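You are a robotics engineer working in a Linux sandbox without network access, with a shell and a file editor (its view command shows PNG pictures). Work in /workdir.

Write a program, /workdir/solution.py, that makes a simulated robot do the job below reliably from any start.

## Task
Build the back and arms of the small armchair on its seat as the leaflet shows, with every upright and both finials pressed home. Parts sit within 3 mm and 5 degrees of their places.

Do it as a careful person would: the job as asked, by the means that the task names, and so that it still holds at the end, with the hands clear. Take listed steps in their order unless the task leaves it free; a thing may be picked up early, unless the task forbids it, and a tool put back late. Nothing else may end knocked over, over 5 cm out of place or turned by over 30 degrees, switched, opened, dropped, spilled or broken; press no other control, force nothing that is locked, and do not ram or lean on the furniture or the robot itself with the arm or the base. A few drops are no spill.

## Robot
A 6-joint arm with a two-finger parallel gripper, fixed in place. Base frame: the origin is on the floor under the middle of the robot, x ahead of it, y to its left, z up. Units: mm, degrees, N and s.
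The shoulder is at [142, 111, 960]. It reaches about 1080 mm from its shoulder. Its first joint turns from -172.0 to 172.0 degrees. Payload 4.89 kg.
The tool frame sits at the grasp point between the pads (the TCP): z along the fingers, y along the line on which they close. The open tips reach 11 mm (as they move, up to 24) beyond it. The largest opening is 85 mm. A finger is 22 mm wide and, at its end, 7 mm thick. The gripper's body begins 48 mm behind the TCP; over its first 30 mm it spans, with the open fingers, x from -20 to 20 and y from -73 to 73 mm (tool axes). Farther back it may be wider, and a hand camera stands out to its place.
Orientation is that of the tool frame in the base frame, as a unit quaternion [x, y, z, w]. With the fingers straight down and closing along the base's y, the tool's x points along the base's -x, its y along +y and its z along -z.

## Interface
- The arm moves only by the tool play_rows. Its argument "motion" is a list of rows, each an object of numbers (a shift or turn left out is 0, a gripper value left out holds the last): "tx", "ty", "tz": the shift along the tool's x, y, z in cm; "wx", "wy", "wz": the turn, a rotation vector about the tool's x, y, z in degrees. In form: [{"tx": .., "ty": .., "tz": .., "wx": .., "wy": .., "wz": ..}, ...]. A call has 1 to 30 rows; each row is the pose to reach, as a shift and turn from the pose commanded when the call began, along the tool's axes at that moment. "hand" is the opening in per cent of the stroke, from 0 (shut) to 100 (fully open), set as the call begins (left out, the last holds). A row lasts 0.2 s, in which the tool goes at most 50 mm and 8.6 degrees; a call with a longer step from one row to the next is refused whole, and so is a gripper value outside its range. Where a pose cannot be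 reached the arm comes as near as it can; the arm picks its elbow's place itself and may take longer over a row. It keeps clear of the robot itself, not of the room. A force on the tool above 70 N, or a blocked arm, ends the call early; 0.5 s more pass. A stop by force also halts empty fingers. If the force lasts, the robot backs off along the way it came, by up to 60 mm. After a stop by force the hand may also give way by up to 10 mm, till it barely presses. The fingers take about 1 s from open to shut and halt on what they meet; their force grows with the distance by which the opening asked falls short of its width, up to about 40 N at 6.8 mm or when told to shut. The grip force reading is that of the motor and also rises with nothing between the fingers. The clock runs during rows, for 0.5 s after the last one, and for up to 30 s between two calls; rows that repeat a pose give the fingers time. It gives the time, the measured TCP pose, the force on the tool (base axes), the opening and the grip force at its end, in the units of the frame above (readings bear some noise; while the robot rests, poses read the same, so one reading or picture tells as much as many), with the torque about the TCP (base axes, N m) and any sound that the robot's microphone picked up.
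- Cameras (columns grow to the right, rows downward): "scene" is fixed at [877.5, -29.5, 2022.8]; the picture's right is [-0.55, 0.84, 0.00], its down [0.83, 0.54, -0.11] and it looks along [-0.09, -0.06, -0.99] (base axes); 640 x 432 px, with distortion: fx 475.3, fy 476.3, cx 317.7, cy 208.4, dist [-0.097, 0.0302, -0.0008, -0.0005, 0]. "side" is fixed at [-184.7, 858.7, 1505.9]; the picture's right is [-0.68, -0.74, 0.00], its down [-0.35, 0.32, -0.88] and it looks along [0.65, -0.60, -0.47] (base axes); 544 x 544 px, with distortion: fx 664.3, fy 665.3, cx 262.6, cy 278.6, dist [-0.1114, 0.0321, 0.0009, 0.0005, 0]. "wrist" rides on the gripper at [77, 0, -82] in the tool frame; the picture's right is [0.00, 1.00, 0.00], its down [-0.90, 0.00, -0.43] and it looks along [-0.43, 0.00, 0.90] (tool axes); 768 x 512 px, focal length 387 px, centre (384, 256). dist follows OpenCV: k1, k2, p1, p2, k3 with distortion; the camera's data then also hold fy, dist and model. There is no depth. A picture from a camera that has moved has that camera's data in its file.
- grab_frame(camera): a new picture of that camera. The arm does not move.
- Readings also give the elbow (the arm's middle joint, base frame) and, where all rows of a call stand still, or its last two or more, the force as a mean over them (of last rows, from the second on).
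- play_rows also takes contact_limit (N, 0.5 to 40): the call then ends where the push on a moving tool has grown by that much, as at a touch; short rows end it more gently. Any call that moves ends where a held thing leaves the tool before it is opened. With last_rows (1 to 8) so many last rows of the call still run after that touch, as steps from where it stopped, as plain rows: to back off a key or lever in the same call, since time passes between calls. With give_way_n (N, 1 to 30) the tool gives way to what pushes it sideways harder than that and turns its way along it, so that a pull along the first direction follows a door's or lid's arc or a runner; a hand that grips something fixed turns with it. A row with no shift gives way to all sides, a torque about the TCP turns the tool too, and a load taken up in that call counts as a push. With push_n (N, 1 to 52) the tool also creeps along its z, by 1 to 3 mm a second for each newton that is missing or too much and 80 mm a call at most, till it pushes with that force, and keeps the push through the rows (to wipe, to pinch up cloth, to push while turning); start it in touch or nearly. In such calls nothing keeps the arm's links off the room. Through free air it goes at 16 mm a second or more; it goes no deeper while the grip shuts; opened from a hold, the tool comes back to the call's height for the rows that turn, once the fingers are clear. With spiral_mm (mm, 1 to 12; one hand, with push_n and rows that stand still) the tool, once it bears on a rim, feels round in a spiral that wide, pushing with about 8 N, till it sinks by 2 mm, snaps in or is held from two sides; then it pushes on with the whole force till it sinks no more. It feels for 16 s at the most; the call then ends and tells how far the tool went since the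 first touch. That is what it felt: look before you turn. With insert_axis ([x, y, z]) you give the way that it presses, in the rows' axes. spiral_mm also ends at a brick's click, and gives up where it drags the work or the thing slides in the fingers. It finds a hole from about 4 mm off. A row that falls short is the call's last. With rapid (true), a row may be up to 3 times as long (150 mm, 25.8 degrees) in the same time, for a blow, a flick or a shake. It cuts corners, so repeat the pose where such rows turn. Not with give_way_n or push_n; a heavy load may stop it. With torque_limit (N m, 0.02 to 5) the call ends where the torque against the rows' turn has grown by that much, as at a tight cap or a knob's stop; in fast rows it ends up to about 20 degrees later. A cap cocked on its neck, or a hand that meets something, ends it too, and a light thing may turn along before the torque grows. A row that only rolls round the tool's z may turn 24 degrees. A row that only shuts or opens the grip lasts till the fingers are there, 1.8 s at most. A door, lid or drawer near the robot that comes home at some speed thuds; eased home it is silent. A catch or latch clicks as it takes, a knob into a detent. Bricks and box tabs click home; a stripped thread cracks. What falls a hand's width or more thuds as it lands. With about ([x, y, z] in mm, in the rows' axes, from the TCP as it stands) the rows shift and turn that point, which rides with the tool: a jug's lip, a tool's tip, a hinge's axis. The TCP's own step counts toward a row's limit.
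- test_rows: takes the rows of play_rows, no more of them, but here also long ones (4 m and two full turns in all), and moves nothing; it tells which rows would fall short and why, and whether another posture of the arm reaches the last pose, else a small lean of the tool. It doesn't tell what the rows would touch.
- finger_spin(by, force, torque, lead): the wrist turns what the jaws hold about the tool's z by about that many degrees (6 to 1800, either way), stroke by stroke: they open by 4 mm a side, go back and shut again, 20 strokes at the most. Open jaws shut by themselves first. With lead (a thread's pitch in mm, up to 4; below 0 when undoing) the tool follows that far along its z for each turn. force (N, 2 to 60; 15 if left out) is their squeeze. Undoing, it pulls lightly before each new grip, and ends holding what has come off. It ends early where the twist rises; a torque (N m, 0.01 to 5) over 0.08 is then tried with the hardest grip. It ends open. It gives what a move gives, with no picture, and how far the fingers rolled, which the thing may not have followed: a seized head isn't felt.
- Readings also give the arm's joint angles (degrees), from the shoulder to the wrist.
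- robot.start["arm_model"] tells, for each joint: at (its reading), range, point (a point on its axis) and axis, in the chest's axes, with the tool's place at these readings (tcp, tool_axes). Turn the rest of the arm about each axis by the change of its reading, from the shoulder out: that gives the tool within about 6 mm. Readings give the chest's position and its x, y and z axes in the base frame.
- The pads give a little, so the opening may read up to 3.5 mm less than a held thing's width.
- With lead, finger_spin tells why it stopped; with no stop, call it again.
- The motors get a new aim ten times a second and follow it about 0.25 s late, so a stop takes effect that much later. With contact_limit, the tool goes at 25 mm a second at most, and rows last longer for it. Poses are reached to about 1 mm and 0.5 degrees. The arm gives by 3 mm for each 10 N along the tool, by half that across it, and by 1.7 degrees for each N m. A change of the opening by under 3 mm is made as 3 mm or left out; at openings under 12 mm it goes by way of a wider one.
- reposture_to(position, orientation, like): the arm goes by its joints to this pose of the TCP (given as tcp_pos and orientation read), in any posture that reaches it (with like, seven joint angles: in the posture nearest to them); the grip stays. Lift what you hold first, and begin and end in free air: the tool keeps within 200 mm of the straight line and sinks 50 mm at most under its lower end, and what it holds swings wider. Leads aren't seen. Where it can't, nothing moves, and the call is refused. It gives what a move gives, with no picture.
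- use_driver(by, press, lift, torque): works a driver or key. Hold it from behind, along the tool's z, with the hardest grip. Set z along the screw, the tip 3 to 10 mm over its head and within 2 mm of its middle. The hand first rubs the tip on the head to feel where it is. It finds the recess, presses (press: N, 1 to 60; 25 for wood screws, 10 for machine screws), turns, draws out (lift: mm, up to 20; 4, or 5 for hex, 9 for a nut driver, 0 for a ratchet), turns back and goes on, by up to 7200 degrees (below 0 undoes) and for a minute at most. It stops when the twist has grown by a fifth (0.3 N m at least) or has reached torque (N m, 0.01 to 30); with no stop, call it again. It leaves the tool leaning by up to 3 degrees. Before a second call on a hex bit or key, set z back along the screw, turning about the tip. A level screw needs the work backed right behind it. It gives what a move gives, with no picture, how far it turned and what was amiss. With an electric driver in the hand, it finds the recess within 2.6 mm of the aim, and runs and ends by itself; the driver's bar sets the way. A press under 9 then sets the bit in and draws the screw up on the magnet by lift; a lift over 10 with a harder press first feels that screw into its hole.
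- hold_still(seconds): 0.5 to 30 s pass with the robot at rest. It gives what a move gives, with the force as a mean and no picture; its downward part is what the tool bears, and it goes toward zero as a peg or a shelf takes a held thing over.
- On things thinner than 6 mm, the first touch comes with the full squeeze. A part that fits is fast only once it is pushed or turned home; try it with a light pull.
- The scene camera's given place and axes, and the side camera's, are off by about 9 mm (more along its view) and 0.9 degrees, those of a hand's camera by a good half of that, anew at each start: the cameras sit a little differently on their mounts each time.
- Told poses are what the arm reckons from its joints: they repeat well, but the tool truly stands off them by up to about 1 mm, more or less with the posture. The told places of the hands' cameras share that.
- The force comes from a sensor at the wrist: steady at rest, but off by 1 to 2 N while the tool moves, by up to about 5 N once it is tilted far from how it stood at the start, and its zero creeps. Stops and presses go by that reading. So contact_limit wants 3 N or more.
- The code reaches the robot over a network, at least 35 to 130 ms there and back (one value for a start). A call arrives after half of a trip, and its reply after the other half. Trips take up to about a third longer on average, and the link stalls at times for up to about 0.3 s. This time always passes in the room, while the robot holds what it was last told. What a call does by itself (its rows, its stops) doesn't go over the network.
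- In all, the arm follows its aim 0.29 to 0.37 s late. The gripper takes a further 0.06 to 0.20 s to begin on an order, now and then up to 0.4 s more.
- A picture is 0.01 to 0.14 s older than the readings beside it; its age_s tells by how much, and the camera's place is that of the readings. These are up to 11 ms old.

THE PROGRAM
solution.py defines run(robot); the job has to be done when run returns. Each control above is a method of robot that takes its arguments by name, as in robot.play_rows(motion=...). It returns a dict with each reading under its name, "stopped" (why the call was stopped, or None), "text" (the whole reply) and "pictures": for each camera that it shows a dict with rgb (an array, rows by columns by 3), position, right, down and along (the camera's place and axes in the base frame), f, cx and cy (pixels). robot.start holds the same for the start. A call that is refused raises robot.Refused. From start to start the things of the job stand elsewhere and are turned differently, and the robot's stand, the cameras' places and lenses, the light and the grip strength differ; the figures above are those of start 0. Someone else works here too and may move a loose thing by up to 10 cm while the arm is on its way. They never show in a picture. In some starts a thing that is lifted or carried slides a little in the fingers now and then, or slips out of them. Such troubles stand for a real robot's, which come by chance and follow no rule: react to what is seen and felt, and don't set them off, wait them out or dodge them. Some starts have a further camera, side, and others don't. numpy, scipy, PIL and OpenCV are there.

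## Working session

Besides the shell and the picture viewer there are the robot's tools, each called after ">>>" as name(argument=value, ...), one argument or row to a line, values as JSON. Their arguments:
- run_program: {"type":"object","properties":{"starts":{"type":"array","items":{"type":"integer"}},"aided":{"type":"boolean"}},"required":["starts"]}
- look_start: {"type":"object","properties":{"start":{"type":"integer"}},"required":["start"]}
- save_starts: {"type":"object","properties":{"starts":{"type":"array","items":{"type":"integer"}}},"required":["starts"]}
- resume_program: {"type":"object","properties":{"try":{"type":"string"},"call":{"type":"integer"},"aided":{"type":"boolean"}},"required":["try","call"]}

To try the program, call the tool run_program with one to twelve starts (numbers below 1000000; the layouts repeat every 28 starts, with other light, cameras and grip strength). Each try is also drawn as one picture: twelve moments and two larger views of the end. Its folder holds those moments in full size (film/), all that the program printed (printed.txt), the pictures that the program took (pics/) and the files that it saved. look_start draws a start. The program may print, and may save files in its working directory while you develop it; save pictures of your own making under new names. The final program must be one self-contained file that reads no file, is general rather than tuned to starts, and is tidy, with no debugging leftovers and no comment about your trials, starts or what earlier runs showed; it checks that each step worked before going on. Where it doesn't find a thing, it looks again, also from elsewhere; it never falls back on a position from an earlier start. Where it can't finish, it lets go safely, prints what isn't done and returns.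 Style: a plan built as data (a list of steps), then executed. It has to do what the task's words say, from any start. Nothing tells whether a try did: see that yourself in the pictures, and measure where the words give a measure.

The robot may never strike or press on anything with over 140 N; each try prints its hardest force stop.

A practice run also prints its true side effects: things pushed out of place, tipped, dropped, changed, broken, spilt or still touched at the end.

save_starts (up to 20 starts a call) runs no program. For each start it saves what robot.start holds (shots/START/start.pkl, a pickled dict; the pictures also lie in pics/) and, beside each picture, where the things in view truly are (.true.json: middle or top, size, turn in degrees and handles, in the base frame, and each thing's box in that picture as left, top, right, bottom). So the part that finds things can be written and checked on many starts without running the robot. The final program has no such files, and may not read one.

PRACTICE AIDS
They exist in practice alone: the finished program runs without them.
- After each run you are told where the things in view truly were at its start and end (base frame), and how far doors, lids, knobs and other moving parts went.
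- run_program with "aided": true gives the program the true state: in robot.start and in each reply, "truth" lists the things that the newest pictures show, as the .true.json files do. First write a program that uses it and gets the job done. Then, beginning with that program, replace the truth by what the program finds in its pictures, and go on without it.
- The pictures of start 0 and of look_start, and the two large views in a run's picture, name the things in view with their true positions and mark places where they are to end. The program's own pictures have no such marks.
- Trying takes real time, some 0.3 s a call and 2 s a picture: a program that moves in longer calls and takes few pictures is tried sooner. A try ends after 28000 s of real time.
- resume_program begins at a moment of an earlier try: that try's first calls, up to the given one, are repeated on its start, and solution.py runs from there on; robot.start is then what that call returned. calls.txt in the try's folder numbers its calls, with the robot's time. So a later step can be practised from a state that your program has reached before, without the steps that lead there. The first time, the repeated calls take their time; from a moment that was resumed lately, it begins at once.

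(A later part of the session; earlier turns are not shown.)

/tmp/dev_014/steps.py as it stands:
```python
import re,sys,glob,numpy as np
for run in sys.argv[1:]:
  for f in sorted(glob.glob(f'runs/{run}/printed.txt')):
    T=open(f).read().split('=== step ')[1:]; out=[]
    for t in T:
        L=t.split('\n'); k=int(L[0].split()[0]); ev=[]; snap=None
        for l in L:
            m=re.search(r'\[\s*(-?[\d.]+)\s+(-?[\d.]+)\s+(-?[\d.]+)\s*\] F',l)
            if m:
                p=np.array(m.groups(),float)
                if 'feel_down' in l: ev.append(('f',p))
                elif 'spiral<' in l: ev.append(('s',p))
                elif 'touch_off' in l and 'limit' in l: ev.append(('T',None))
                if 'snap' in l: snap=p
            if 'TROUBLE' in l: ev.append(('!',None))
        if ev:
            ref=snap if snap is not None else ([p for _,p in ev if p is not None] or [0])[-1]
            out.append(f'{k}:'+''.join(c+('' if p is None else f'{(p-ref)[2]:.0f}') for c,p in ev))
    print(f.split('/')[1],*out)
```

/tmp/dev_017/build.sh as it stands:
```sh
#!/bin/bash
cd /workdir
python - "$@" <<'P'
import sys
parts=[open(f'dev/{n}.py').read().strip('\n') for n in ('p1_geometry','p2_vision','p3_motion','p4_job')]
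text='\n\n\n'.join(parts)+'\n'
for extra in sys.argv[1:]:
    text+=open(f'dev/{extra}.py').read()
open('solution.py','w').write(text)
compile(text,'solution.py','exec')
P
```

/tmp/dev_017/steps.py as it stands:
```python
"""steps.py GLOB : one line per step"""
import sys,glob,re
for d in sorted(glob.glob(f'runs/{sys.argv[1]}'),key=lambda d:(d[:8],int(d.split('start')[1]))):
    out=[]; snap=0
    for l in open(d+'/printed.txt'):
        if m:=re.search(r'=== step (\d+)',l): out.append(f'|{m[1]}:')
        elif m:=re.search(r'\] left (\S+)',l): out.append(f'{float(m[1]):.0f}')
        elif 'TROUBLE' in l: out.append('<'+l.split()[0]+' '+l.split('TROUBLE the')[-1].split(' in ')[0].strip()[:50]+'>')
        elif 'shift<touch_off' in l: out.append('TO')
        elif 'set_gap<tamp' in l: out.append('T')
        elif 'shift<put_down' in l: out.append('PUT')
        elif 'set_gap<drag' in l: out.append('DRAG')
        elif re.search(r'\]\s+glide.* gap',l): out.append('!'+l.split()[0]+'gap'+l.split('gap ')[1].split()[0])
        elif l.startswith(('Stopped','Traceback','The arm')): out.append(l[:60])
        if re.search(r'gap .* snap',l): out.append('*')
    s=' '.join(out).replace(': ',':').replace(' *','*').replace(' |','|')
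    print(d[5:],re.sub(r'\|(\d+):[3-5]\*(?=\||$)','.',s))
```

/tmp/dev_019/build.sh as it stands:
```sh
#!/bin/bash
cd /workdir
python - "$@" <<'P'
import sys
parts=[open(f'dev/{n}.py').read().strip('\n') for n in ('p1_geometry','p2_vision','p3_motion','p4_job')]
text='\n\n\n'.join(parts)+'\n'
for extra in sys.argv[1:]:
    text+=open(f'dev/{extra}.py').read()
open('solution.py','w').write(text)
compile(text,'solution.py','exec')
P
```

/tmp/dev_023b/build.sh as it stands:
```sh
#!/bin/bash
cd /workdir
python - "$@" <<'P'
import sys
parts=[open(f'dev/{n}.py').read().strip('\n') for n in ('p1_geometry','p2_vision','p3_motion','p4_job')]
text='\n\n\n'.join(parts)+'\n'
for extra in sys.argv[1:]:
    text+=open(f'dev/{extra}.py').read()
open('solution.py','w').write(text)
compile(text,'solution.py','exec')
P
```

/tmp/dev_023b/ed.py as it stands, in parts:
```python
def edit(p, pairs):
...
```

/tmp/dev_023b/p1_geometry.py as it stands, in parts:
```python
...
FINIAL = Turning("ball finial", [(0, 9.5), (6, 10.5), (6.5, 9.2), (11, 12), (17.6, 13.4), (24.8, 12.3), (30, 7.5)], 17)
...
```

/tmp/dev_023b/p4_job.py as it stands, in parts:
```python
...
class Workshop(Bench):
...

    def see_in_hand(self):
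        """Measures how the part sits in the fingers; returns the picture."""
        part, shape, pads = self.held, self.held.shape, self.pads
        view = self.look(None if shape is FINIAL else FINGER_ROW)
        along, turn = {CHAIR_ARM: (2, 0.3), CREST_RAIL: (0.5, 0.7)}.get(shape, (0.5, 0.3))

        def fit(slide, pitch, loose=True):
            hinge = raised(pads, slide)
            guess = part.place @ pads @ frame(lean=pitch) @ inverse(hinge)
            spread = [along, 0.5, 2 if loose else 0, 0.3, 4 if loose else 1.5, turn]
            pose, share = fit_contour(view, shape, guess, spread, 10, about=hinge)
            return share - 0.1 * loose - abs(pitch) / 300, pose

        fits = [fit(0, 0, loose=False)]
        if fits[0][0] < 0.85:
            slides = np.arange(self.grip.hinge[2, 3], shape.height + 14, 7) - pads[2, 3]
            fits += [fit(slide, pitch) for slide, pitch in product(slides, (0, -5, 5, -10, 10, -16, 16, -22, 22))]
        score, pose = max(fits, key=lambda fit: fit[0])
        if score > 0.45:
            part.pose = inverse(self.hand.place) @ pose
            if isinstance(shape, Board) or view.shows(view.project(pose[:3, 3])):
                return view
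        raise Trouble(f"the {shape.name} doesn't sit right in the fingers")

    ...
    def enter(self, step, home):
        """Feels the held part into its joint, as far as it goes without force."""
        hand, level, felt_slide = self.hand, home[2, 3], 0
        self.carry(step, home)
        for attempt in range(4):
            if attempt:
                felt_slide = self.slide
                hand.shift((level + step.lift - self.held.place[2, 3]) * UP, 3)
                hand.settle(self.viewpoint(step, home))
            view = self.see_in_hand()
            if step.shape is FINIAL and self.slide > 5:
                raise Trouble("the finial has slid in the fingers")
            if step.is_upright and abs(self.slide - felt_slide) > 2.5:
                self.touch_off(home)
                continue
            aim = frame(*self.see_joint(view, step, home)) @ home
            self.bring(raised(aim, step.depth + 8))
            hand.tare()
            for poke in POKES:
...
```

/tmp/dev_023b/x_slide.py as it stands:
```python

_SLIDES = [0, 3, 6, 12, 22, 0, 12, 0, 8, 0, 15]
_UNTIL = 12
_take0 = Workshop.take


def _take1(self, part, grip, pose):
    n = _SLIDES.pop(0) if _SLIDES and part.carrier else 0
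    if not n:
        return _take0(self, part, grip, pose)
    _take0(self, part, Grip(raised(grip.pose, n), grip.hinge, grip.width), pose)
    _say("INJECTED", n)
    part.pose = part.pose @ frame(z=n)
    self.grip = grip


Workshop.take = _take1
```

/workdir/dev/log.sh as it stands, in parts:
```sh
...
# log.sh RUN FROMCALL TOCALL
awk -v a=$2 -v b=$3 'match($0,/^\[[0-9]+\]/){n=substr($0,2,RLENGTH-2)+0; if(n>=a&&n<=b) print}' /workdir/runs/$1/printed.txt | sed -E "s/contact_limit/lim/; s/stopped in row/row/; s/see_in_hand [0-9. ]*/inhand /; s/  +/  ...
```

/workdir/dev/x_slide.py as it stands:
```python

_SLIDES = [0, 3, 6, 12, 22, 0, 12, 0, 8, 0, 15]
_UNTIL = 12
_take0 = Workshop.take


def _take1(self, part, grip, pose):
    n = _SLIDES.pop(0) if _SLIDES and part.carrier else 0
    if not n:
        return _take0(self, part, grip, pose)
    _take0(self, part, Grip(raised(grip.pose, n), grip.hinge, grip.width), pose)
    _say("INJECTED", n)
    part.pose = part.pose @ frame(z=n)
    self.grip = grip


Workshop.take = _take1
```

```bash
cd /workdir; cat dev/ed.py; python - <<'E'
import sys; sys.path.insert(0,'dev')
from ed import edit
edit('dev/p4_job.py',[
('''    def see_in_hand(self):
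        """Measures how the part sits in the fingers; returns the picture."""
''','''    def see_in_hand(self, felt=False):
        """Measures how the part sits in the fingers; returns the picture.

        A slide and a shift along the hand's heading look alike, so the shift is left free once the height is felt.
        """
'''),
('''.get(shape, (0.5, 0.3))''','''.get(shape, (3 if felt else 0.5, 0.3))'''),
('''            view = self.see_in_hand()
            if step.shape is FINIAL''','''            view = self.see_in_hand(felt=attempt > 0)
            if step.shape is FINIAL'''),
])
E
sed -i 's/^_SLIDES = .*/_SLIDES = [4, 30, 55, 78, 20, 35, 80, 25, 45, 35, 12]/' dev/x_slide.py; dev/build.sh tail x_slide
```

```text
def edit(p, pairs):
    s=open(p).read()
    for a,b in pairs:
        if isinstance(a,tuple):
            i=s.index(a[0]); j=s.index(a[1],i) if a[1] else len(s); s=s[:i]+b+s[j:]
        else:
            assert s.count(a)==1,(p,a,s.count(a)); s=s.replace(a,b)
    open(p,'w').write(s)
```

>>> run_program(
  starts=[31,33],
  aided=true,
)

```text
start 31: the program ran to its end; ended at 1470 s after 608 calls; force stops 0; side effects: none; picture: runs/025_start31/film.png
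truly, at the start (base frame, mm): chair arm middle [762.0, -448.0, 749.0], turned -101.0 degrees; chair arm middle [726.0, -608.0, 749.0], turned -71.0 degrees; curved crest rail middle [739.0, 421.0, 761.0], turned -29.0 degrees; back post middle [814.0, 276.0, 883.0], turned -79.0 degrees; back post middle [825.0, 222.0, 883.0], turned -79.0 degrees; long spindle middle [759.0, 266.0, 863.0], turned -79.0 degrees; long spindle middle [770.0, 211.0, 863.0], turned -79.0 degrees; long spindle middle [704.0, 255.0, 863.0], turned -79.0 degrees; long spindle middle [715.0, 200.0, 863.0], turned -79.0 degrees; long spindle middle [655.0, 216.0, 863.0], turned -79.0 degrees; arm stump middle [820.0, -261.0, 814.0], turned -76.0 degrees; arm stump middle [834.0, -315.0, 814.0], turned -76.0 degrees; short spindle middle [766.0, -275.0, 814.0], turned -76.0 degrees; short spindle middle [779.0, -329.0, 814.0], turned -76.0 degrees; ball finial middle [712.0, -288.0, 791.0], turned -76.0 degrees; ball finial middle [725.0, -342.0, 791.0], turned -76.0 degrees
truly, at the end (base frame, mm): chair arm middle [762.0, -448.0, 749.0], turned -101.0 degrees; chair arm middle [726.0, -608.0, 749.0], turned -71.0 degrees; curved crest rail middle [739.0, 421.0, 761.0], turned -29.0 degrees; back post middle [748.0, 70.0, 882.0], turned -133.0 degrees; back post middle [748.0, -170.0, 882.0], turned -69.0 degrees; long spindle middle [764.0, 26.0, 861.0], turned -160.0 degrees; long spindle middle [764.0, -125.0, 861.0], turned -37.0 degrees; long spindle middle [771.0, -12.0, 861.0], turned -157.0 degrees; long spindle middle [771.0, -88.0, 861.0], turned -33.0 degrees; long spindle middle [774.0, -50.0, 862.0], turned -107.0 degrees; arm stump middle [583.0, -170.0, 812.0], turned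 -100.0 degrees; arm stump middle [582.0, 70.0, 813.0], turned -117.0 degrees; short spindle middle [665.0, -170.0, 812.0], turned -76.0 degrees; short spindle middle [665.0, 70.0, 812.0], turned -44.0 degrees; ball finial middle [712.0, -288.0, 791.0], turned -76.0 degrees; ball finial middle [725.0, -342.0, 791.0], turned -76.0 degrees
ess_in  [574.4  71.6 819.3] F [-1.7 -0.8 10.7] M0.09 gap 21.2 42.0   
[599]    shift<press<press_in  [574.6  71.7 815.3] F [-2.1 -1.8 10.3] M0.16 gap 21.2 42.0  snap 
[600]    shift<relax<press  [574.9  71.4 815.4] F [-0.9 -0.5 -1.9] M0.08 gap 21.2 41.8   
[601]    set_gap<let_go<press_in {'hand': 40.0} [574.1  72.  816.3] F [-1.7 -0.2  0.2] M0.13 gap 34.0 0.1   
.                                                                                                                                                                                                                                                                                                                                                                                                                                                                                                                                                                                                                                                                                                                            
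.                                                                                                                                                                                                                                                                                                                                                                                                                                                                                                                                                                                                                                                                                                                            
.                                                                                                                                                                                                                                                                                                                                                                                                                                                                                                                                                                                                                                                                                                                            
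calls 608 real 1151 cpu 146

start 33: the program ran to its end; ended at 1318 s after 568 calls; force stops 0; side effects: none; picture: runs/025_start33/film.png
truly, at the start (base frame, mm): chair arm middle [724.0, -345.0, 749.0], turned -92.0 degrees; chair arm middle [728.0, -467.0, 749.0], turned -95.0 degrees; curved crest rail middle [693.0, 484.0, 761.0], turned -169.0 degrees; back post middle [801.0, 364.0, 883.0], turned -95.0 degrees; back post middle [797.0, 308.0, 883.0], turned -95.0 degrees; long spindle middle [746.0, 368.0, 863.0], turned -95.0 degrees; long spindle middle [741.0, 312.0, 863.0], turned -95.0 degrees; long spindle middle [690.0, 373.0, 863.0], turned -95.0 degrees; long spindle middle [685.0, 317.0, 863.0], turned -95.0 degrees; long spindle middle [632.0, 350.0, 863.0], turned -95.0 degrees; arm stump middle [853.0, -197.0, 814.0], turned -90.0 degrees; arm stump middle [853.0, -253.0, 814.0], turned -90.0 degrees; short spindle middle [797.0, -197.0, 814.0], turned -90.0 degrees; short spindle middle [797.0, -253.0, 814.0], turned -90.0 degrees; ball finial middle [741.0, -196.0, 791.0], turned -90.0 degrees; ball finial middle [741.0, -252.0, 791.0], turned -90.0 degrees
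truly, at the end (base frame, mm): chair arm middle [724.0, -345.0, 749.0], turned -92.0 degrees; chair arm middle [728.0, -467.0, 749.0], turned -95.0 degrees; curved crest rail middle [693.0, 484.0, 761.0], turned -169.0 degrees; back post middle [798.0, 169.0, 882.0], turned -154.0 degrees; back post middle [798.0, -70.0, 882.0], turned -78.0 degrees; long spindle middle [814.0, 126.0, 861.0], turned -174.0 degrees; long spindle middle [814.0, -26.0, 861.0], turned -51.0 degrees; long spindle middle [822.0, 88.0, 861.0], turned -127.0 degrees; long spindle middle [821.0, 12.0, 861.0], turned -56.0 degrees; long spindle middle [824.0, 50.0, 861.0], turned -124.0 degrees; arm stump middle [632.0, -70.0, 812.0], turned -83.0 degrees; arm stump middle [633.0, 170.0, 812.0], turned -89.0 degrees; short spindle middle [716.0, -70.0, 812.0], turned -81.0 degrees; short spindle middle [716.0, 170.0, 812.0], turned -57.0 degrees; ball finial middle [741.0, -196.0, 791.0], turned -90.0 degrees; ball finial middle [741.0, -252.0, 791.0], turned -90.0 degrees
<press_in  [624.3 168.4 816. ] F [ 1.5  0.5 16.5] M0.40 gap 21.2 40.7   
[564]    shift<press<press_in  [624.4 168.2 812.4] F [ 1.8  0.2 14. ] M0.33 gap 21.2 40.8  snap 
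[565]    shift<relax<press  [624.7 168.3 812.5] F [2.9 0.  3.5] M0.32 gap 21.2 40.8   
[566]    set_gap<let_go<press_in {'hand': 40.0} [624.7 168.3 812.5] F [ 2.  -0.2  2.8] M0.48 gap 33.9 0.1   
.                                                                                                                                                                                                                                                                                                                                                                                                                                                                                                                                                                                                                                                                                                                            
.                                                                                                                                                                                                                                                                                                                                                                                                                                                                                                                                                                                                                                                                                                                            
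.                                                                                                                                                                                                                                                                                                                                                                                                                                                                                                                                                                                                                                                                                                                            
calls 568 real 1093 cpu 140
```

```bash
cd /workdir; python dev/steps.py '025_*'; grep -h -E "INJ|see_in_hand" runs/025_start31/printed.txt | sed -E "s/see_in_hand [0-9. ]*/inhand /; s/  +/ /g" | cut -c1-150
```

```text
025_start31 |0:|1:|2:TO 13 4*|3:TO 13 13 16 16 10*|4:TO 11*|5:TO 10*|6:TO 5*|7:TO 5*|8:<[358] fingers missed the back post> ![374]gap24.0 TO 11*|9:TO 11*|10:TO 10*|11:TO 11*.
025_start33 |0:|1:|2:TO 4*|3:TO 5*|4:TO 11*|5:TO 11*|6:TO 5*|7:TO 10*|8:<[331] fingers missed the back post> TO 13 4*|9:TO 19 11*|10:TO 11*|11:TO 10*.
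[50] INJECTED 4
[51] fit#7 inhand long spindle moved [ 0.3 -1.1 -4.1 -0.2 -0.4 0. ] share 0.97 yaw 20.0 true-fit [ 0.4 1.5 -0.3] yaw -79.0 tilt 0
[66] fit#8 inhand long spindle moved [ 0.1 0.3 -0. 0.1 -0.2 -0. ] share 0.97 yaw -3.9 true-fit [ 1.3 0.6 -0. ] yaw -107.0 tilt 1
[73] fit#9 inhand long spindle moved [-0.4 -0. -0. -0. -0.5 -0. ] share 0.98 yaw -4.0 true-fit [ 2.3 0.1 -0.7] yaw -107.0 tilt 1
[102] INJECTED 30
[103] fit#12 inhand long spindle moved [ -0.8 -1.1 -29.3 -0.2 0.4 0. ] share 0.89 yaw 17.2 true-fit [-0.1 1.3 -1. ] yaw -79.0 tilt 0
[118] fit#13 inhand long spindle moved [ 0.3 0.4 -0. 0.1 -0.3 -0. ] share 0.98 yaw 67.8 true-fit [-0.5 0.7 -1.1] yaw -29.0 tilt 1
[127] fit#14 inhand long spindle moved [ 0.7 -0.3 0. -0. -0.8 0. ] share 0.98 yaw 67.8 true-fit [-0.5 1.5 -0.8] yaw -29.0 tilt 1
[169] INJECTED 55
[170] fit#17 inhand long spindle moved [ 1.1 -0.8 -56.1 -0.1 -0.5 -0. ] share 0.98 yaw 22.0 true-fit [0.7 1.2 0.6] yaw -78.0 tilt 0
[186] fit#18 inhand long spindle moved [-0.1 0.4 -0. 0.1 0. -0. ] share 0.98 yaw -55.8 true-fit [ 0.6 -0. 0.7] yaw -157.0 tilt 1
[193] fit#19 inhand long spindle moved [-1.7 0.4 -0. 0.1 -0.1 -0. ] share 0.98 yaw -55.9 true-fit [ 1.8 -1.4 -0.3] yaw -157.0 tilt 1
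[214] INJECTED 78
[215] fit#22 inhand long spindle moved [ 2.9 -0.9 -82. -0.2 -1.2 -0. ] share 0.84 yaw 16.5 true-fit [-0.5 0.5 3.5] yaw -79.0 tilt 0
[232] fit#23 inhand long spindle moved [-0.3 0.1 -0. 0.2 0.1 -0. ] share 0.93 yaw 60.1 true-fit [-0.3 0.2 3.4] yaw -35.0 tilt 1
[239] fit#24 inhand long spindle moved [-2.9 0.4 0. 0.2 -0.2 0. ] share 0.98 yaw 59.8 true-fit [ 0.5 2.8 -0.8] yaw -36.0 tilt 1
[261] INJECTED 20
[262] fit#27 inhand long spindle moved [ 1.5 -0.3 -21.2 0. -1.1 -0. ] share 0.93 yaw 20.9 true-fit [0.4 0.5 0.3] yaw -79.0 tilt 0
[279] fit#28 inhand long spindle moved [ 0.1 0.3 -0. 0.1 -0.1 -0. ] share 0.97 yaw -57.6 true-fit [ 0.2 -0.9 1. ] yaw -158.0 tilt 1
[288] fit#29 inhand long spindle moved [-1.6 -0. -0. -0. 0.1 -0. ] share 0.99 yaw -58.1 true-fit [ 0.7 -1.4 -0.4] yaw -159.0 tilt 1
[309] INJECTED 35
[310] fit#32 inhand back post moved [ 0.8 -0.7 -35.7 -0.1 -0.5 0. ] share 0.98 yaw 26.3 true-fit [0. 0.4 0.4] yaw -79.0 tilt 0
[330] fit#33 inhand back post moved [-0.3 -0. 0. 0. 0.2 0. ] share 0.99 yaw 36.3 true-fit [0.3 0.3 0.7] yaw -69.0 tilt 1
[336] fit#34 inhand back post moved [-0.9 0.1 -0. 0. 0.1 0. ] share 0.99 yaw 36.3 true-fit [ 0.1 1.1 -0.6] yaw -69.0 tilt 0
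[372] INJECTED 25
[373] fit#39 inhand back post moved [ 0.3 -0.7 -25.9 -0.1 -0.1 0. ] share 1.00 yaw 20.2 true-fit [-0.2 1.6 0.7] yaw -78.0 tilt 0
[389] fit#40 inhand back post moved [ 0. 0.3 -0. 0. 0. 0. ] share 0.97 yaw -34.5 true-fit [ 1.2 -0.3 0.8] yaw -133.0 tilt 0
[396] fit#41 inhand back post moved [-1.1 -0. -0. 0. 0.2 -0. ] share 0.99 yaw -34.1 true-fit [ 1.5 -0.1 -0.7] yaw -133.0 tilt 1
[424] INJECTED 45
[425] fit#44 inhand short spindle moved [ -1.4 -0.3 -44.7 0. 0.7 -0. ] share 0.95 yaw -16.0 true-fit [ 0.3 0.9 -1. ] yaw -76.0 tilt 0
[434] fit#45 inhand short spindle moved [-0. -0. -0. 0.1 -0. -0. ] share 0.96 yaw -15.7 true-fit [ 0.7 0.8 -0.9] yaw -76.0 tilt 0
[440] fit#46 inhand short spindle moved [ 0.1 0.1 0. 0.1 -0.7 -0. ] share 0.94 yaw -15.7 true-fit [ 1.5 0.6 -1.1] yaw -76.0 tilt 0
[467] INJECTED 35
[468] fit#49 inhand short spindle moved [ 1.1 -0.4 -35.3 -0. -0.7 0. ] share 0.96 yaw -24.7 true-fit [-0. 0.4 -0.3] yaw -77.0 tilt 0
[485] fit#50 inhand short spindle moved [-0.2 -0.2 0. 0.1 0.1 0. ] share 0.99 yaw 6.9 true-fit [-0.3 1.2 0.3] yaw -44.0 tilt 1
[492] fit#51 inhand short spindle moved [-0.4 0.3 -0. 0.1 -0.3 -0. ] share 1.00 yaw 6.5 true-fit [ 0.6 0.7 -0.5] yaw -44.0 tilt 1
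[519] INJECTED 12
[520] fit#54 inhand arm stump moved [ 0.7 -0.5 -12.7 -0.1 -0.5 -0. ] share 0.85 yaw 1.1 true-fit [-0.2 1.1 -0.1] yaw -76.0 tilt 0
[533] fit#55 inhand arm stump moved [ 0.4 0.1 0. 0. -0.3 0. ] share 0.98 yaw -23.1 true-fit [ 0.6 0.3 -0.1] yaw -100.0 tilt 0
[541] fit#56 inhand arm stump moved [-1.5 0.1 -0. 0. -0. 0. ] share 0.95 yaw -23.1 true-fit [ 1.8 0.2 -0.4] yaw -100.0 tilt 1
[572] fit#59 inhand arm stump moved [-0.8 -1. 0. -0.3 0.6 0. ] share 1.00 yaw 28.1 true-fit [ 0. 1.4 -0.4] yaw -76.0 tilt 1
[592] fit#60 inhand arm stump moved [ 0.2 -0.1 0. 0. -0.3 -0. ] share 0.96 yaw -12.7 true-fit [-0.2 0.7 -0.2] yaw -117.0 tilt 0
```

```bash
cd /workdir; sed -i 's/print(("." + " " \* 700 + "\\n") \* 3, end="")/print(("." + " " * 1500 + "\\n") * 2, end="")/' dev/tail.py; grep -n '" " \*' dev/tail.py; dev/build.sh tail
```

```text
242:    print(("." + " " * 1500 + "\n") * 2, end="")
```

>>> run_program(
  starts=[57,58,60,62,64,68,69,70,71,73,74,76],
  aided=true,
)

```text
start 57: the program ran to its end; ended at 1651 s after 746 calls; force stops 0; side effects: none; picture: runs/026_start57/film.png
truly, at the start (base frame, mm): chair arm middle [766.0, -422.0, 749.0], turned -92.0 degrees; chair arm middle [838.0, -585.0, 749.0], turned -172.0 degrees; curved crest rail middle [778.0, 379.0, 761.0], turned -14.0 degrees; back post middle [796.0, 220.0, 883.0], turned -99.0 degrees; back post middle [787.0, 165.0, 883.0], turned -99.0 degrees; long spindle middle [741.0, 229.0, 863.0], turned -99.0 degrees; long spindle middle [732.0, 174.0, 863.0], turned -99.0 degrees; long spindle middle [686.0, 238.0, 863.0], turned -99.0 degrees; long spindle middle [677.0, 183.0, 863.0], turned -99.0 degrees; long spindle middle [626.0, 219.0, 863.0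], turned -99.0 degrees; arm stump middle [872.0, -264.0, 814.0], turned -75.0 degrees; arm stump middle [887.0, -318.0, 814.0], turned -75.0 degrees; short spindle middle [818.0, -278.0, 814.0], turned -75.0 degrees; short spindle middle [833.0, -332.0, 814.0], turned -75.0 degrees; ball finial middle [764.0, -293.0, 791.0], turned -75.0 degrees; ball finial middle [779.0, -347.0, 791.0], turned -75.0 degrees
truly, at the end (base frame, mm): chair arm middle [708.0, -170.0, 876.0], turned -90.0 degrees; chair arm middle [708.0, 70.0, 876.0], turned -90.0 degrees; curved crest rail middle [805.0, -50.0, 983.0], turned -90.0 degrees; back post middle [797.0, 70.0, 882.0], turned -149.0 degrees; back post middle [798.0, -170.0, 882.0], turned -69.0 degrees; long spindle middle [813.0, 26.0, 861.0], turned -115.0 degrees; long spindle middle [813.0, -126.0, 861.0], turned -47.0 degrees; long spindle middle [821.0, -12.0, 861.0], turned -126.0 degrees; long spindle middle [821.0, -88.0, 861.0], turned -47.0 degrees; long spindle middle [824.0, -50.0, 861.0], turned -124.0 degrees; arm stump middle [632.0, -170.0, 812.0], turned -93.0 degrees; arm stump middle [631.0, 70.0, 812.0], turned -97.0 degrees; short spindle middle [715.0, -170.0, 813.0], turned -69.0 degrees; short spindle middle [714.0, 70.0, 812.0], turned -39.0 degrees; ball finial middle [798.0, -170.0, 1020.0], turned -94.0 degrees; ball finial middle [797.0, 70.0, 1020.0], turned -52.0 degrees
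                                                                                                                                                                                                                                                                                                                                                                                                                                                                                                                                                                                                                                                                                                                                                                                                                                                                                                                                                                                                          
.                                                                                                                                                                                                                                                                                                                                                                                                                                                                                                                                                                                                                                                                                                                                                                                                                                                                                                                                                                                                                                                                                                                                                                                                                                                                                                                                                                                                                                                                                    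                                                                        
calls 746 real 1298 cpu 68

start 58: the program ran to its end; ended at 1860 s after 815 calls; force stops 0; side effects: none; picture: runs/026_start58/film.png
truly, at the start (base frame, mm): chair arm middle [787.0, -388.0, 749.0], turned -102.0 degrees; chair arm middle [734.0, -526.0, 749.0], turned -91.0 degrees; curved crest rail middle [888.0, 450.0, 761.0], turned 14.0 degrees; back post middle [838.0, 279.0, 883.0], turned -98.0 degrees; back post middle [831.0, 224.0, 883.0], turned -98.0 degrees; long spindle middle [783.0, 287.0, 863.0], turned -98.0 degrees; long spindle middle [775.0, 232.0, 863.0], turned -98.0 degrees; long spindle middle [727.0, 295.0, 863.0], turned -98.0 degrees; long spindle middle [720.0, 239.0, 863.0], turned -98.0 degrees; long spindle middle [668.0, 275.0, 863.0], turned -98.0 degrees; arm stump middle [785.0, -234.0, 814.0], turned -89.0 degrees; arm stump middle [786.0, -290.0, 814.0], turned -89.0 degrees; short spindle middle [729.0, -235.0, 814.0], turned -89.0 degrees; short spindle middle [730.0, -291.0, 814.0], turned -89.0 degrees; ball finial middle [673.0, -236.0, 791.0], turned -89.0 degrees; ball finial middle [674.0, -292.0, 791.0], turned -89.0 degrees
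truly, at the end (base frame, mm): chair arm middle [758.0, -120.0, 876.0], turned -90.0 degrees; chair arm middle [758.0, 120.0, 876.0], turned -90.0 degrees; curved crest rail middle [854.0, 0.0, 983.0], turned -90.0 degrees; back post middle [847.0, 119.0, 882.0], turned -149.0 degrees; back post middle [847.0, -120.0, 882.0], turned -114.0 degrees; long spindle middle [863.0, 75.0, 861.0], turned -119.0 degrees; long spindle middle [863.0, -76.0, 861.0], turned -116.0 degrees; long spindle middle [871.0, 38.0, 861.0], turned -122.0 degrees; long spindle middle [871.0, -38.0, 861.0], turned -56.0 degrees; long spindle middle [873.0, 0.0, 861.0], turned -123.0 degrees; arm stump middle [681.0, -120.0, 813.0], turned -83.0 degrees; arm stump middle [681.0, 120.0, 812.0], turned -96.0 degrees; short spindle middle [764.0, -120.0, 812.0], turned -80.0 degrees; short spindle middle [764.0, 120.0, 812.0], turned -57.0 degrees; ball finial middle [847.0, -121.0, 1020.0], turned -105.0 degrees; ball finial middle [847.0, 119.0, 1020.0], turned -36.0 degrees
                                                                                                                                                                                                                                                                                                                                                                                                                                                                                                                                                                                                                                                                                                                                                                                                                                                                                                                                                                                                         
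.                                                                                                                                                                                                                                                                                                                                                                                                                                                                                                                                                                                                                                                                                                                                                                                                                                                                                                                                                                                                                                                                                                                                                                                                                                                                                                                                                                                                                                                                                                                                                            
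calls 815 real 1536 cpu 104

start 60: the program ran to its end; ended at 1641 s after 755 calls; force stops 0; side effects: none; picture: runs/026_start60/film.png
truly, at the start (base frame, mm): chair arm middle [819.0, -433.0, 749.0], turned -90.0 degrees; chair arm middle [791.0, -559.0, 749.0], turned -126.0 degrees; curved crest rail middle [986.0, 67.0, 761.0], turned 93.0 degrees; back post middle [841.0, 229.0, 883.0], turned -92.0 degrees; back post middle [839.0, 173.0, 883.0], turned -92.0 degrees; long spindle middle [785.0, 230.0, 863.0], turned -92.0 degrees; long spindle middle [783.0, 174.0, 863.0], turned -92.0 degrees; long spindle middle [729.0, 232.0, 863.0], turned -92.0 degrees; long spindle middle [727.0, 176.0, 863.0], turned -92.0 degrees; long spindle middle [672.0, 206.0, 863.0], turned -92.0 degrees; arm stump middle [924.0, -286.0, 814.0], turned -92.0 degrees; arm stump middle [923.0, -342.0, 814.0], turned -92.0 degrees; short spindle middle [868.0, -285.0, 814.0], turned -92.0 degrees; short spindle middle [867.0, -341.0, 814.0], turned -92.0 degrees; ball finial middle [812.0, -283.0, 791.0], turned -92.0 degrees; ball finial middle [811.0, -339.0, 791.0], turned -92.0 degrees
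truly, at the end (base frame, mm): chair arm middle [759.0, -170.0, 876.0], turned -90.0 degrees; chair arm middle [758.0, 71.0, 876.0], turned -90.0 degrees; curved crest rail middle [855.0, -50.0, 983.0], turned -90.0 degrees; back post middle [848.0, 70.0, 882.0], turned -137.0 degrees; back post middle [848.0, -170.0, 882.0], turned -71.0 degrees; long spindle middle [863.0, 26.0, 861.0], turned -107.0 degrees; long spindle middle [864.0, -126.0, 861.0], turned -44.0 degrees; long spindle middle [871.0, -12.0, 861.0], turned -116.0 degrees; long spindle middle [871.0, -87.0, 861.0], turned -47.0 degrees; long spindle middle [874.0, -49.0, 861.0], turned -113.0 degrees; arm stump middle [682.0, -170.0, 812.0], turned -92.0 degrees; arm stump middle [682.0, 70.0, 812.0], turned -99.0 degrees; short spindle middle [765.0, -170.0, 812.0], turned -86.0 degrees; short spindle middle [765.0, 70.0, 812.0], turned -64.0 degrees; ball finial middle [848.0, -170.0, 1020.0], turned -77.0 degrees; ball finial middle [848.0, 70.0, 1020.0], turned -75.0 degrees
                                                                                                                                                                                                                                                                                                                                                                                                                                                                                                                                                                                                                                                                                                                                                                                                                                                                                                                                                                                                          
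.                                                                                                                                                                                                                                                                                                                                                                                                                                                                                                                                                                                                                                                                                                                                                                                                                                                                                                                                                                                                                                                                                                                                                                                                                                                                                                                                                                                                                                                                                                                                                            
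calls 755 real 1226 cpu 45

start 62: the program ran to its end; ended at 1675 s after 769 calls; force stops 0; side effects: none; picture: runs/026_start62/film.png
truly, at the start (base frame, mm): chair arm middle [777.0, -490.0, 749.0], turned -96.0 degrees; chair arm middle [841.0, -641.0, 749.0], turned 42.0 degrees; curved crest rail middle [705.0, 303.0, 761.0], turned -6.0 degrees; back post middle [858.0, 185.0, 883.0], turned -86.0 degrees; back post middle [862.0, 129.0, 883.0], turned -86.0 degrees; long spindle middle [803.0, 181.0, 863.0], turned -86.0 degrees; long spindle middle [807.0, 125.0, 863.0], turned -86.0 degrees; long spindle middle [747.0, 177.0, 863.0], turned -86.0 degrees; long spindle middle [751.0, 121.0, 863.0], turned -86.0 degrees; long spindle middle [693.0, 145.0, 863.0], turned -86.0 degrees; arm stump middle [789.0, -330.0, 814.0], turned -84.0 degrees; arm stump middle [795.0, -385.0, 814.0], turned -84.0 degrees; short spindle middle [733.0, -336.0, 814.0], turned -84.0 degrees; short spindle middle [739.0, -392.0, 814.0], turned -84.0 degrees; ball finial middle [678.0, -342.0, 791.0], turned -84.0 degrees; ball finial middle [684.0, -398.0, 791.0], turned -84.0 degrees
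truly, at the end (base frame, mm): chair arm middle [709.0, 20.0, 876.0], turned -90.0 degrees; chair arm middle [709.0, -220.0, 876.0], turned -90.0 degrees; curved crest rail middle [806.0, -100.0, 983.0], turned -90.0 degrees; back post middle [798.0, 20.0, 882.0], turned -134.0 degrees; back post middle [798.0, -220.0, 882.0], turned -112.0 degrees; long spindle middle [814.0, -24.0, 861.0], turned -163.0 degrees; long spindle middle [814.0, -176.0, 861.0], turned -50.0 degrees; long spindle middle [822.0, -62.0, 861.0], turned -161.0 degrees; long spindle middle [822.0, -138.0, 861.0], turned -92.0 degrees; long spindle middle [824.0, -100.0, 861.0], turned -108.0 degrees; arm stump middle [632.0, -220.0, 812.0], turned -74.0 degrees; arm stump middle [632.0, 20.0, 812.0], turned -104.0 degrees; short spindle middle [715.0, -220.0, 812.0], turned -76.0 degrees; short spindle middle [715.0, 20.0, 812.0], turned -51.0 degrees; ball finial middle [798.0, -220.0, 1020.0], turned -105.0 degrees; ball finial middle [798.0, 20.0, 1020.0], turned -48.0 degrees
                                                                                                                                                                                                                                                                                                                                                                                                                                                                                                                                                                                                                                                                                                                                                                                                                                                                                                                                                                                                          
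.                                                                                                                                                                                                                                                                                                                                                                                                                                                                                                                                                                                                                                                                                                                                                                                                                                                                                                                                                                                                                                                                                                                                                                                                                                                                                                                                                                                                                                                                                                                                                            
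calls 769 real 1287 cpu 85

start 64: the program ran to its end; ended at 1511 s after 709 calls; force stops 0; side effects: none; picture: runs/026_start64/film.png
truly, at the start (base frame, mm): chair arm middle [693.0, -484.0, 749.0], turned -76.0 degrees; chair arm middle [656.0, -582.0, 749.0], turned 89.0 degrees; curved crest rail middle [840.0, 297.0, 761.0], turned -10.0 degrees; back post middle [755.0, 194.0, 883.0], turned -84.0 degrees; back post middle [761.0, 138.0, 883.0], turned -84.0 degrees; long spindle middle [700.0, 188.0, 863.0], turned -84.0 degrees; long spindle middle [705.0, 132.0, 863.0], turned -84.0 degrees; long spindle middle [644.0, 182.0, 863.0], turned -84.0 degrees; long spindle middle [650.0, 126.0, 863.0], turned -84.0 degrees; long spindle middle [591.0, 148.0, 863.0], turned -84.0 degrees; arm stump middle [773.0, -326.0, 814.0], turned -89.0 degrees; arm stump middle [774.0, -381.0, 814.0], turned -89.0 degrees; short spindle middle [717.0, -327.0, 814.0], turned -89.0 degrees; short spindle middle [718.0, -383.0, 814.0], turned -89.0 degrees; ball finial middle [661.0, -328.0, 791.0], turned -89.0 degrees; ball finial middle [662.0, -384.0, 791.0], turned -89.0 degrees
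truly, at the end (base frame, mm): chair arm middle [708.0, -220.0, 876.0], turned -90.0 degrees; chair arm middle [709.0, 20.0, 876.0], turned -90.0 degrees; curved crest rail middle [805.0, -100.0, 983.0], turned -90.0 degrees; back post middle [798.0, 20.0, 882.0], turned -134.0 degrees; back post middle [798.0, -220.0, 882.0], turned -116.0 degrees; long spindle middle [813.0, -24.0, 861.0], turned -104.0 degrees; long spindle middle [813.0, -176.0, 861.0], turned -100.0 degrees; long spindle middle [821.0, -62.0, 861.0], turned -110.0 degrees; long spindle middle [821.0, -138.0, 861.0], turned -98.0 degrees; long spindle middle [824.0, -100.0, 861.0], turned -103.0 degrees; arm stump middle [632.0, -220.0, 813.0], turned -95.0 degrees; arm stump middle [632.0, 20.0, 812.0], turned -104.0 degrees; short spindle middle [715.0, -220.0, 812.0], turned -81.0 degrees; short spindle middle [715.0, 20.0, 812.0], turned -57.0 degrees; ball finial middle [798.0, -220.0, 1020.0], turned -111.0 degrees; ball finial middle [798.0, 20.0, 1020.0], turned -29.0 degrees
                                                                                                                                                                                                                                                                                                                                                                                                                                                                                                                                                                                                                                                                                                                                                                                                                                                                                                                                                                                                          
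.                                                                                                                                                                                                                                                                                                                                                                                                                                                                                                                                                                                                                                                                                                                                                                                                                                                                                                                                                                                                                                                                                                                                                                                                                                                                                                                                                                                                                                                                                                                                                            
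calls 709 real 1262 cpu 83

start 68: the program ran to its end; ended at 1855 s after 812 calls; force stops 0; side effects: none; picture: runs/026_start68/film.png
truly, at the start (base frame, mm): chair arm middle [786.0, -463.0, 749.0], turned -90.0 degrees; chair arm middle [789.0, -562.0, 749.0], turned -105.0 degrees; curved crest rail middle [922.0, 393.0, 761.0], turned 167.0 degrees; back post middle [811.0, 211.0, 883.0], turned -89.0 degrees; back post middle [812.0, 155.0, 883.0], turned -89.0 degrees; long spindle middle [755.0, 210.0, 863.0], turned -89.0 degrees; long spindle middle [756.0, 154.0, 863.0], turned -89.0 degrees; long spindle middle [699.0, 210.0, 863.0], turned -89.0 degrees; long spindle middle [700.0, 154.0, 863.0], turned -89.0 degrees; long spindle middle [644.0, 181.0, 863.0], turned -89.0 degrees; arm stump middle [823.0, -330.0, 814.0], turned -87.0 degrees; arm stump middle [826.0, -386.0, 814.0], turned -87.0 degrees; short spindle middle [767.0, -334.0, 814.0], turned -87.0 degrees; short spindle middle [771.0, -390.0, 814.0], turned -87.0 degrees; ball finial middle [711.0, -337.0, 791.0], turned -87.0 degrees; ball finial middle [715.0, -393.0, 791.0], turned -87.0 degrees
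truly, at the end (base frame, mm): chair arm middle [759.0, -220.0, 876.0], turned -90.0 degrees; chair arm middle [758.0, 20.0, 876.0], turned -90.0 degrees; curved crest rail middle [855.0, -100.0, 983.0], turned -90.0 degrees; back post middle [847.0, 20.0, 882.0], turned -138.0 degrees; back post middle [847.0, -220.0, 882.0], turned -116.0 degrees; long spindle middle [863.0, -24.0, 861.0], turned -152.0 degrees; long spindle middle [863.0, -176.0, 861.0], turned -57.0 degrees; long spindle middle [871.0, -62.0, 861.0], turned -111.0 degrees; long spindle middle [871.0, -138.0, 861.0], turned -53.0 degrees; long spindle middle [873.0, -100.0, 861.0], turned -113.0 degrees; arm stump middle [682.0, -220.0, 812.0], turned -93.0 degrees; arm stump middle [681.0, 20.0, 812.0], turned -103.0 degrees; short spindle middle [765.0, -220.0, 812.0], turned -88.0 degrees; short spindle middle [764.0, 20.0, 812.0], turned -56.0 degrees; ball finial middle [848.0, -220.0, 1020.0], turned -109.0 degrees; ball finial middle [847.0, 20.0, 1020.0], turned -53.0 degrees
                                                                                                                                                                                                                                                                                                                                                                                                                                                                                                                                                                                                                                                                                                                                                                                                                                                                                                                                                                                                          
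.                                                                                                                                                                                                                                                                                                                                                                                                                                                                                                                                                                                                                                                                                                                                                                                                                                                                                                                                                                                                                                                                                                                                                                                                                                                                                                                                                                                                                                                                                                                                                            
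calls 812 real 1466 cpu 71

start 69: the program ran to its end; ended at 1868 s after 806 calls; force stops 0; side effects: none; picture: runs/026_start69/film.png
truly, at the start (base frame, mm): chair arm middle [828.0, -344.0, 749.0], turned -92.0 degrees; chair arm middle [861.0, -470.0, 749.0], turned -70.0 degrees; curved crest rail middle [756.0, 474.0, 761.0], turned -172.0 degrees; back post middle [893.0, 356.0, 883.0], turned -87.0 degrees; back post middle [895.0, 300.0, 883.0], turned -87.0 degrees; long spindle middle [837.0, 354.0, 863.0], turned -87.0 degrees; long spindle middle [839.0, 298.0, 863.0], turned -87.0 degrees; long spindle middle [781.0, 351.0, 863.0], turned -87.0 degrees; long spindle middle [783.0, 295.0, 863.0], turned -87.0 degrees; long spindle middle [726.0, 320.0, 863.0], turned -87.0 degrees; arm stump middle [885.0, -201.0, 814.0], turned -83.0 degrees; arm stump middle [892.0, -256.0, 814.0], turned -83.0 degrees; short spindle middle [829.0, -208.0, 814.0], turned -83.0 degrees; short spindle middle [836.0, -263.0, 814.0], turned -83.0 degrees; ball finial middle [774.0, -215.0, 791.0], turned -83.0 degrees; ball finial middle [781.0, -270.0, 791.0], turned -83.0 degrees
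truly, at the end (base frame, mm): chair arm middle [757.0, -71.0, 876.0], turned -90.0 degrees; chair arm middle [759.0, 170.0, 876.0], turned -90.0 degrees; curved crest rail middle [854.0, 49.0, 983.0], turned -90.0 degrees; back post middle [848.0, 169.0, 882.0], turned -148.0 degrees; back post middle [846.0, -71.0, 882.0], turned -68.0 degrees; long spindle middle [863.0, 125.0, 861.0], turned -172.0 degrees; long spindle middle [862.0, -27.0, 861.0], turned -50.0 degrees; long spindle middle [870.0, 87.0, 861.0], turned -170.0 degrees; long spindle middle [870.0, 11.0, 861.0], turned -38.0 degrees; long spindle middle [873.0, 49.0, 861.0], turned -108.0 degrees; arm stump middle [680.0, -70.0, 812.0], turned -76.0 degrees; arm stump middle [682.0, 170.0, 812.0], turned -91.0 degrees; short spindle middle [763.0, -70.0, 812.0], turned -74.0 degrees; short spindle middle [765.0, 170.0, 812.0], turned -51.0 degrees; ball finial middle [846.0, -71.0, 1020.0], turned -82.0 degrees; ball finial middle [848.0, 169.0, 1020.0], turned -55.0 degrees
                                                                                                                                                                                                                                                                                                                                                                                                                                                                                                                                                                                                                                                                                                                                                                                                                                                                                                                                                                                                         
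.                                                                                                                                                                                                                                                                                                                                                                                                                                                                                                                                                                                                                                                                                                                                                                                                                                                                                                                                                                                                                                                                                                                                                                                                                                                                                                                                                                                                                                                                                                                                                            
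calls 806 real 1627 cpu 138

start 70: the program ran to its end; ended at 1634 s after 736 calls; force stops 0; side effects: none; picture: runs/026_start70/film.png
truly, at the start (base frame, mm): chair arm middle [746.0, -457.0, 749.0], turned -92.0 degrees; chair arm middle [802.0, -543.0, 749.0], turned -84.0 degrees; curved crest rail middle [797.0, 378.0, 761.0], turned 180.0 degrees; back post middle [906.0, 158.0, 883.0], turned -123.0 degrees; back post middle [876.0, 111.0, 883.0], turned -123.0 degrees; long spindle middle [859.0, 188.0, 863.0], turned -123.0 degrees; long spindle middle [829.0, 141.0, 863.0], turned -123.0 degrees; long spindle middle [812.0, 218.0, 863.0], turned -123.0 degrees; long spindle middle [782.0, 171.0, 863.0], turned -123.0 degrees; long spindle middle [750.0, 225.0, 863.0], turned -123.0 degrees; arm stump middle [767.0, -319.0, 814.0], turned -84.0 degrees; arm stump middle [773.0, -375.0, 814.0], turned -84.0 degrees; short spindle middle [712.0, -326.0, 814.0], turned -84.0 degrees; short spindle middle [718.0, -381.0, 814.0], turned -84.0 degrees; ball finial middle [656.0, -332.0, 791.0], turned -84.0 degrees; ball finial middle [662.0, -388.0, 791.0], turned -84.0 degrees
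truly, at the end (base frame, mm): chair arm middle [709.0, -219.0, 876.0], turned -90.0 degrees; chair arm middle [707.0, 21.0, 876.0], turned -90.0 degrees; curved crest rail middle [804.0, -99.0, 983.0], turned -90.0 degrees; back post middle [796.0, 21.0, 882.0], turned -167.0 degrees; back post middle [797.0, -219.0, 882.0], turned -142.0 degrees; long spindle middle [812.0, -23.0, 861.0], turned 167.0 degrees; long spindle middle [820.0, -61.0, 861.0], turned 157.0 degrees; long spindle middle [813.0, -175.0, 861.0], turned -141.0 degrees; long spindle middle [820.0, -137.0, 861.0], turned -131.0 degrees; long spindle middle [823.0, -99.0, 861.0], turned -148.0 degrees; arm stump middle [631.0, -220.0, 812.0], turned -95.0 degrees; arm stump middle [630.0, 20.0, 813.0], turned -103.0 degrees; short spindle middle [714.0, -219.0, 812.0], turned -75.0 degrees; short spindle middle [713.0, 21.0, 812.0], turned -51.0 degrees; ball finial middle [797.0, -219.0, 1020.0], turned -100.0 degrees; ball finial middle [796.0, 21.0, 1020.0], turned -43.0 degrees
                                                                                                                                                                                                                                                                                                                                                                                                                                                                                                                                                                                                                                                                                                                                                                                                                                                                                                                                                                                                          
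.                                                                                                                                                                                                                                                                                                                                                                                                                                                                                                                                                                                                                                                                                                                                                                                                                                                                                                                                                                                                                                                                                                                                                                                                                                                                                                                                                                                                                                                                                                                                                            
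calls 736 real 1244 cpu 59

start 71: the program ran to its end; ended at 1617 s after 722 calls; force stops 0; side effects: none; picture: runs/026_start71/film.png
truly, at the start (base frame, mm): chair arm middle [832.0, -347.0, 749.0], turned -84.0 degrees; chair arm middle [762.0, -455.0, 749.0], turned -103.0 degrees; curved crest rail middle [790.0, 433.0, 761.0], turned 4.0 degrees; back post middle [946.0, 284.0, 883.0], turned -86.0 degrees; back post middle [951.0, 228.0, 883.0], turned -86.0 degrees; long spindle middle [891.0, 279.0, 863.0], turned -86.0 degrees; long spindle middle [895.0, 224.0, 863.0], turned -86.0 degrees; long spindle middle [835.0, 275.0, 863.0], turned -86.0 degrees; long spindle middle [839.0, 220.0, 863.0], turned -86.0 degrees; long spindle middle [781.0, 243.0, 863.0], turned -86.0 degrees; arm stump middle [786.0, -217.0, 814.0], turned -92.0 degrees; arm stump middle [784.0, -273.0, 814.0], turned -92.0 degrees; short spindle middle [730.0, -216.0, 814.0], turned -92.0 degrees; short spindle middle [728.0, -272.0, 814.0], turned -92.0 degrees; ball finial middle [674.0, -214.0, 791.0], turned -92.0 degrees; ball finial middle [672.0, -270.0, 791.0], turned -92.0 degrees
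truly, at the end (base frame, mm): chair arm middle [759.0, 120.0, 876.0], turned -90.0 degrees; chair arm middle [759.0, -120.0, 876.0], turned -90.0 degrees; curved crest rail middle [855.0, 0.0, 983.0], turned -90.0 degrees; back post middle [848.0, 120.0, 882.0], turned -140.0 degrees; back post middle [848.0, -120.0, 882.0], turned -114.0 degrees; long spindle middle [864.0, 76.0, 861.0], turned -164.0 degrees; long spindle middle [863.0, -76.0, 861.0], turned -102.0 degrees; long spindle middle [871.0, 38.0, 861.0], turned -178.0 degrees; long spindle middle [871.0, -38.0, 861.0], turned -95.0 degrees; long spindle middle [874.0, 0.0, 861.0], turned -105.0 degrees; arm stump middle [682.0, -120.0, 812.0], turned -86.0 degrees; arm stump middle [682.0, 120.0, 812.0], turned -95.0 degrees; short spindle middle [765.0, -120.0, 812.0], turned -84.0 degrees; short spindle middle [765.0, 120.0, 812.0], turned -61.0 degrees; ball finial middle [848.0, -120.0, 1020.0], turned -102.0 degrees; ball finial middle [848.0, 120.0, 1020.0], turned -51.0 degrees
                                                                                                                                                                                                                                                                                                                                                                                                                                                                                                                                                                                                                                                                                                                                                                                                                                                                                                                                                                                                          
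.                                                                                                                                                                                                                                                                                                                                                                                                                                                                                                                                                                                                                                                                                                                                                                                                                                                                                                                                                                                                                                                                                                                                                                                                                                                                                                                                                                                                                                                                                                                                                            
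calls 722 real 1256 cpu 63

start 73: the program ran to its end; ended at 666 s after 260 calls; force stops 0; side effects: armchair spindle1 is still touched; picture: runs/026_start73/film.png
truly, at the start (base frame, mm): chair arm middle [709.0, -457.0, 749.0], turned -90.0 degrees; chair arm middle [790.0, -599.0, 749.0], turned -84.0 degrees; curved crest rail middle [848.0, 400.0, 761.0], turned 47.0 degrees; back post middle [903.0, 196.0, 883.0], turned -88.0 degrees; back post middle [905.0, 140.0, 883.0], turned -88.0 degrees; long spindle middle [847.0, 194.0, 863.0], turned -88.0 degrees; long spindle middle [849.0, 138.0, 863.0], turned -88.0 degrees; long spindle middle [791.0, 192.0, 863.0], turned -88.0 degrees; long spindle middle [793.0, 136.0, 863.0], turned -88.0 degrees; long spindle middle [736.0, 162.0, 863.0], turned -88.0 degrees; arm stump middle [853.0, -327.0, 814.0], turned -88.0 degrees; arm stump middle [855.0, -382.0, 814.0], turned -88.0 degrees; short spindle middle [797.0, -328.0, 814.0], turned -88.0 degrees; short spindle middle [799.0, -384.0, 814.0], turned -88.0 degrees; ball finial middle [741.0, -330.0, 791.0], turned -88.0 degrees; ball finial middle [743.0, -386.0, 791.0], turned -88.0 degrees
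truly, at the end (base frame, mm): chair arm middle [709.0, -457.0, 749.0], turned -90.0 degrees; chair arm middle [790.0, -599.0, 749.0], turned -84.0 degrees; curved crest rail middle [848.0, 400.0, 761.0], turned 47.0 degrees; back post middle [902.0, 196.0, 883.0], turned -88.0 degrees; back post middle [905.0, 140.0, 883.0], turned -88.0 degrees; long spindle middle [858.0, -14.0, 920.0], turned -165.0 degrees; long spindle middle [866.0, -177.0, 861.0], turned -54.0 degrees; long spindle middle [875.0, -65.0, 862.0], turned -164.0 degrees; long spindle middle [875.0, -138.0, 861.0], turned -94.0 degrees; long spindle middle [878.0, -102.0, 861.0], turned -109.0 degrees; arm stump middle [853.0, -327.0, 814.0], turned -88.0 degrees; arm stump middle [855.0, -382.0, 814.0], turned -88.0 degrees; short spindle middle [797.0, -328.0, 814.0], turned -88.0 degrees; short spindle middle [799.0, -384.0, 814.0], turned -88.0 degrees; ball finial middle [741.0, -330.0, 791.0], turned -88.0 degrees; ball finial middle [743.0, -386.0, 791.0], turned -88.0 degrees
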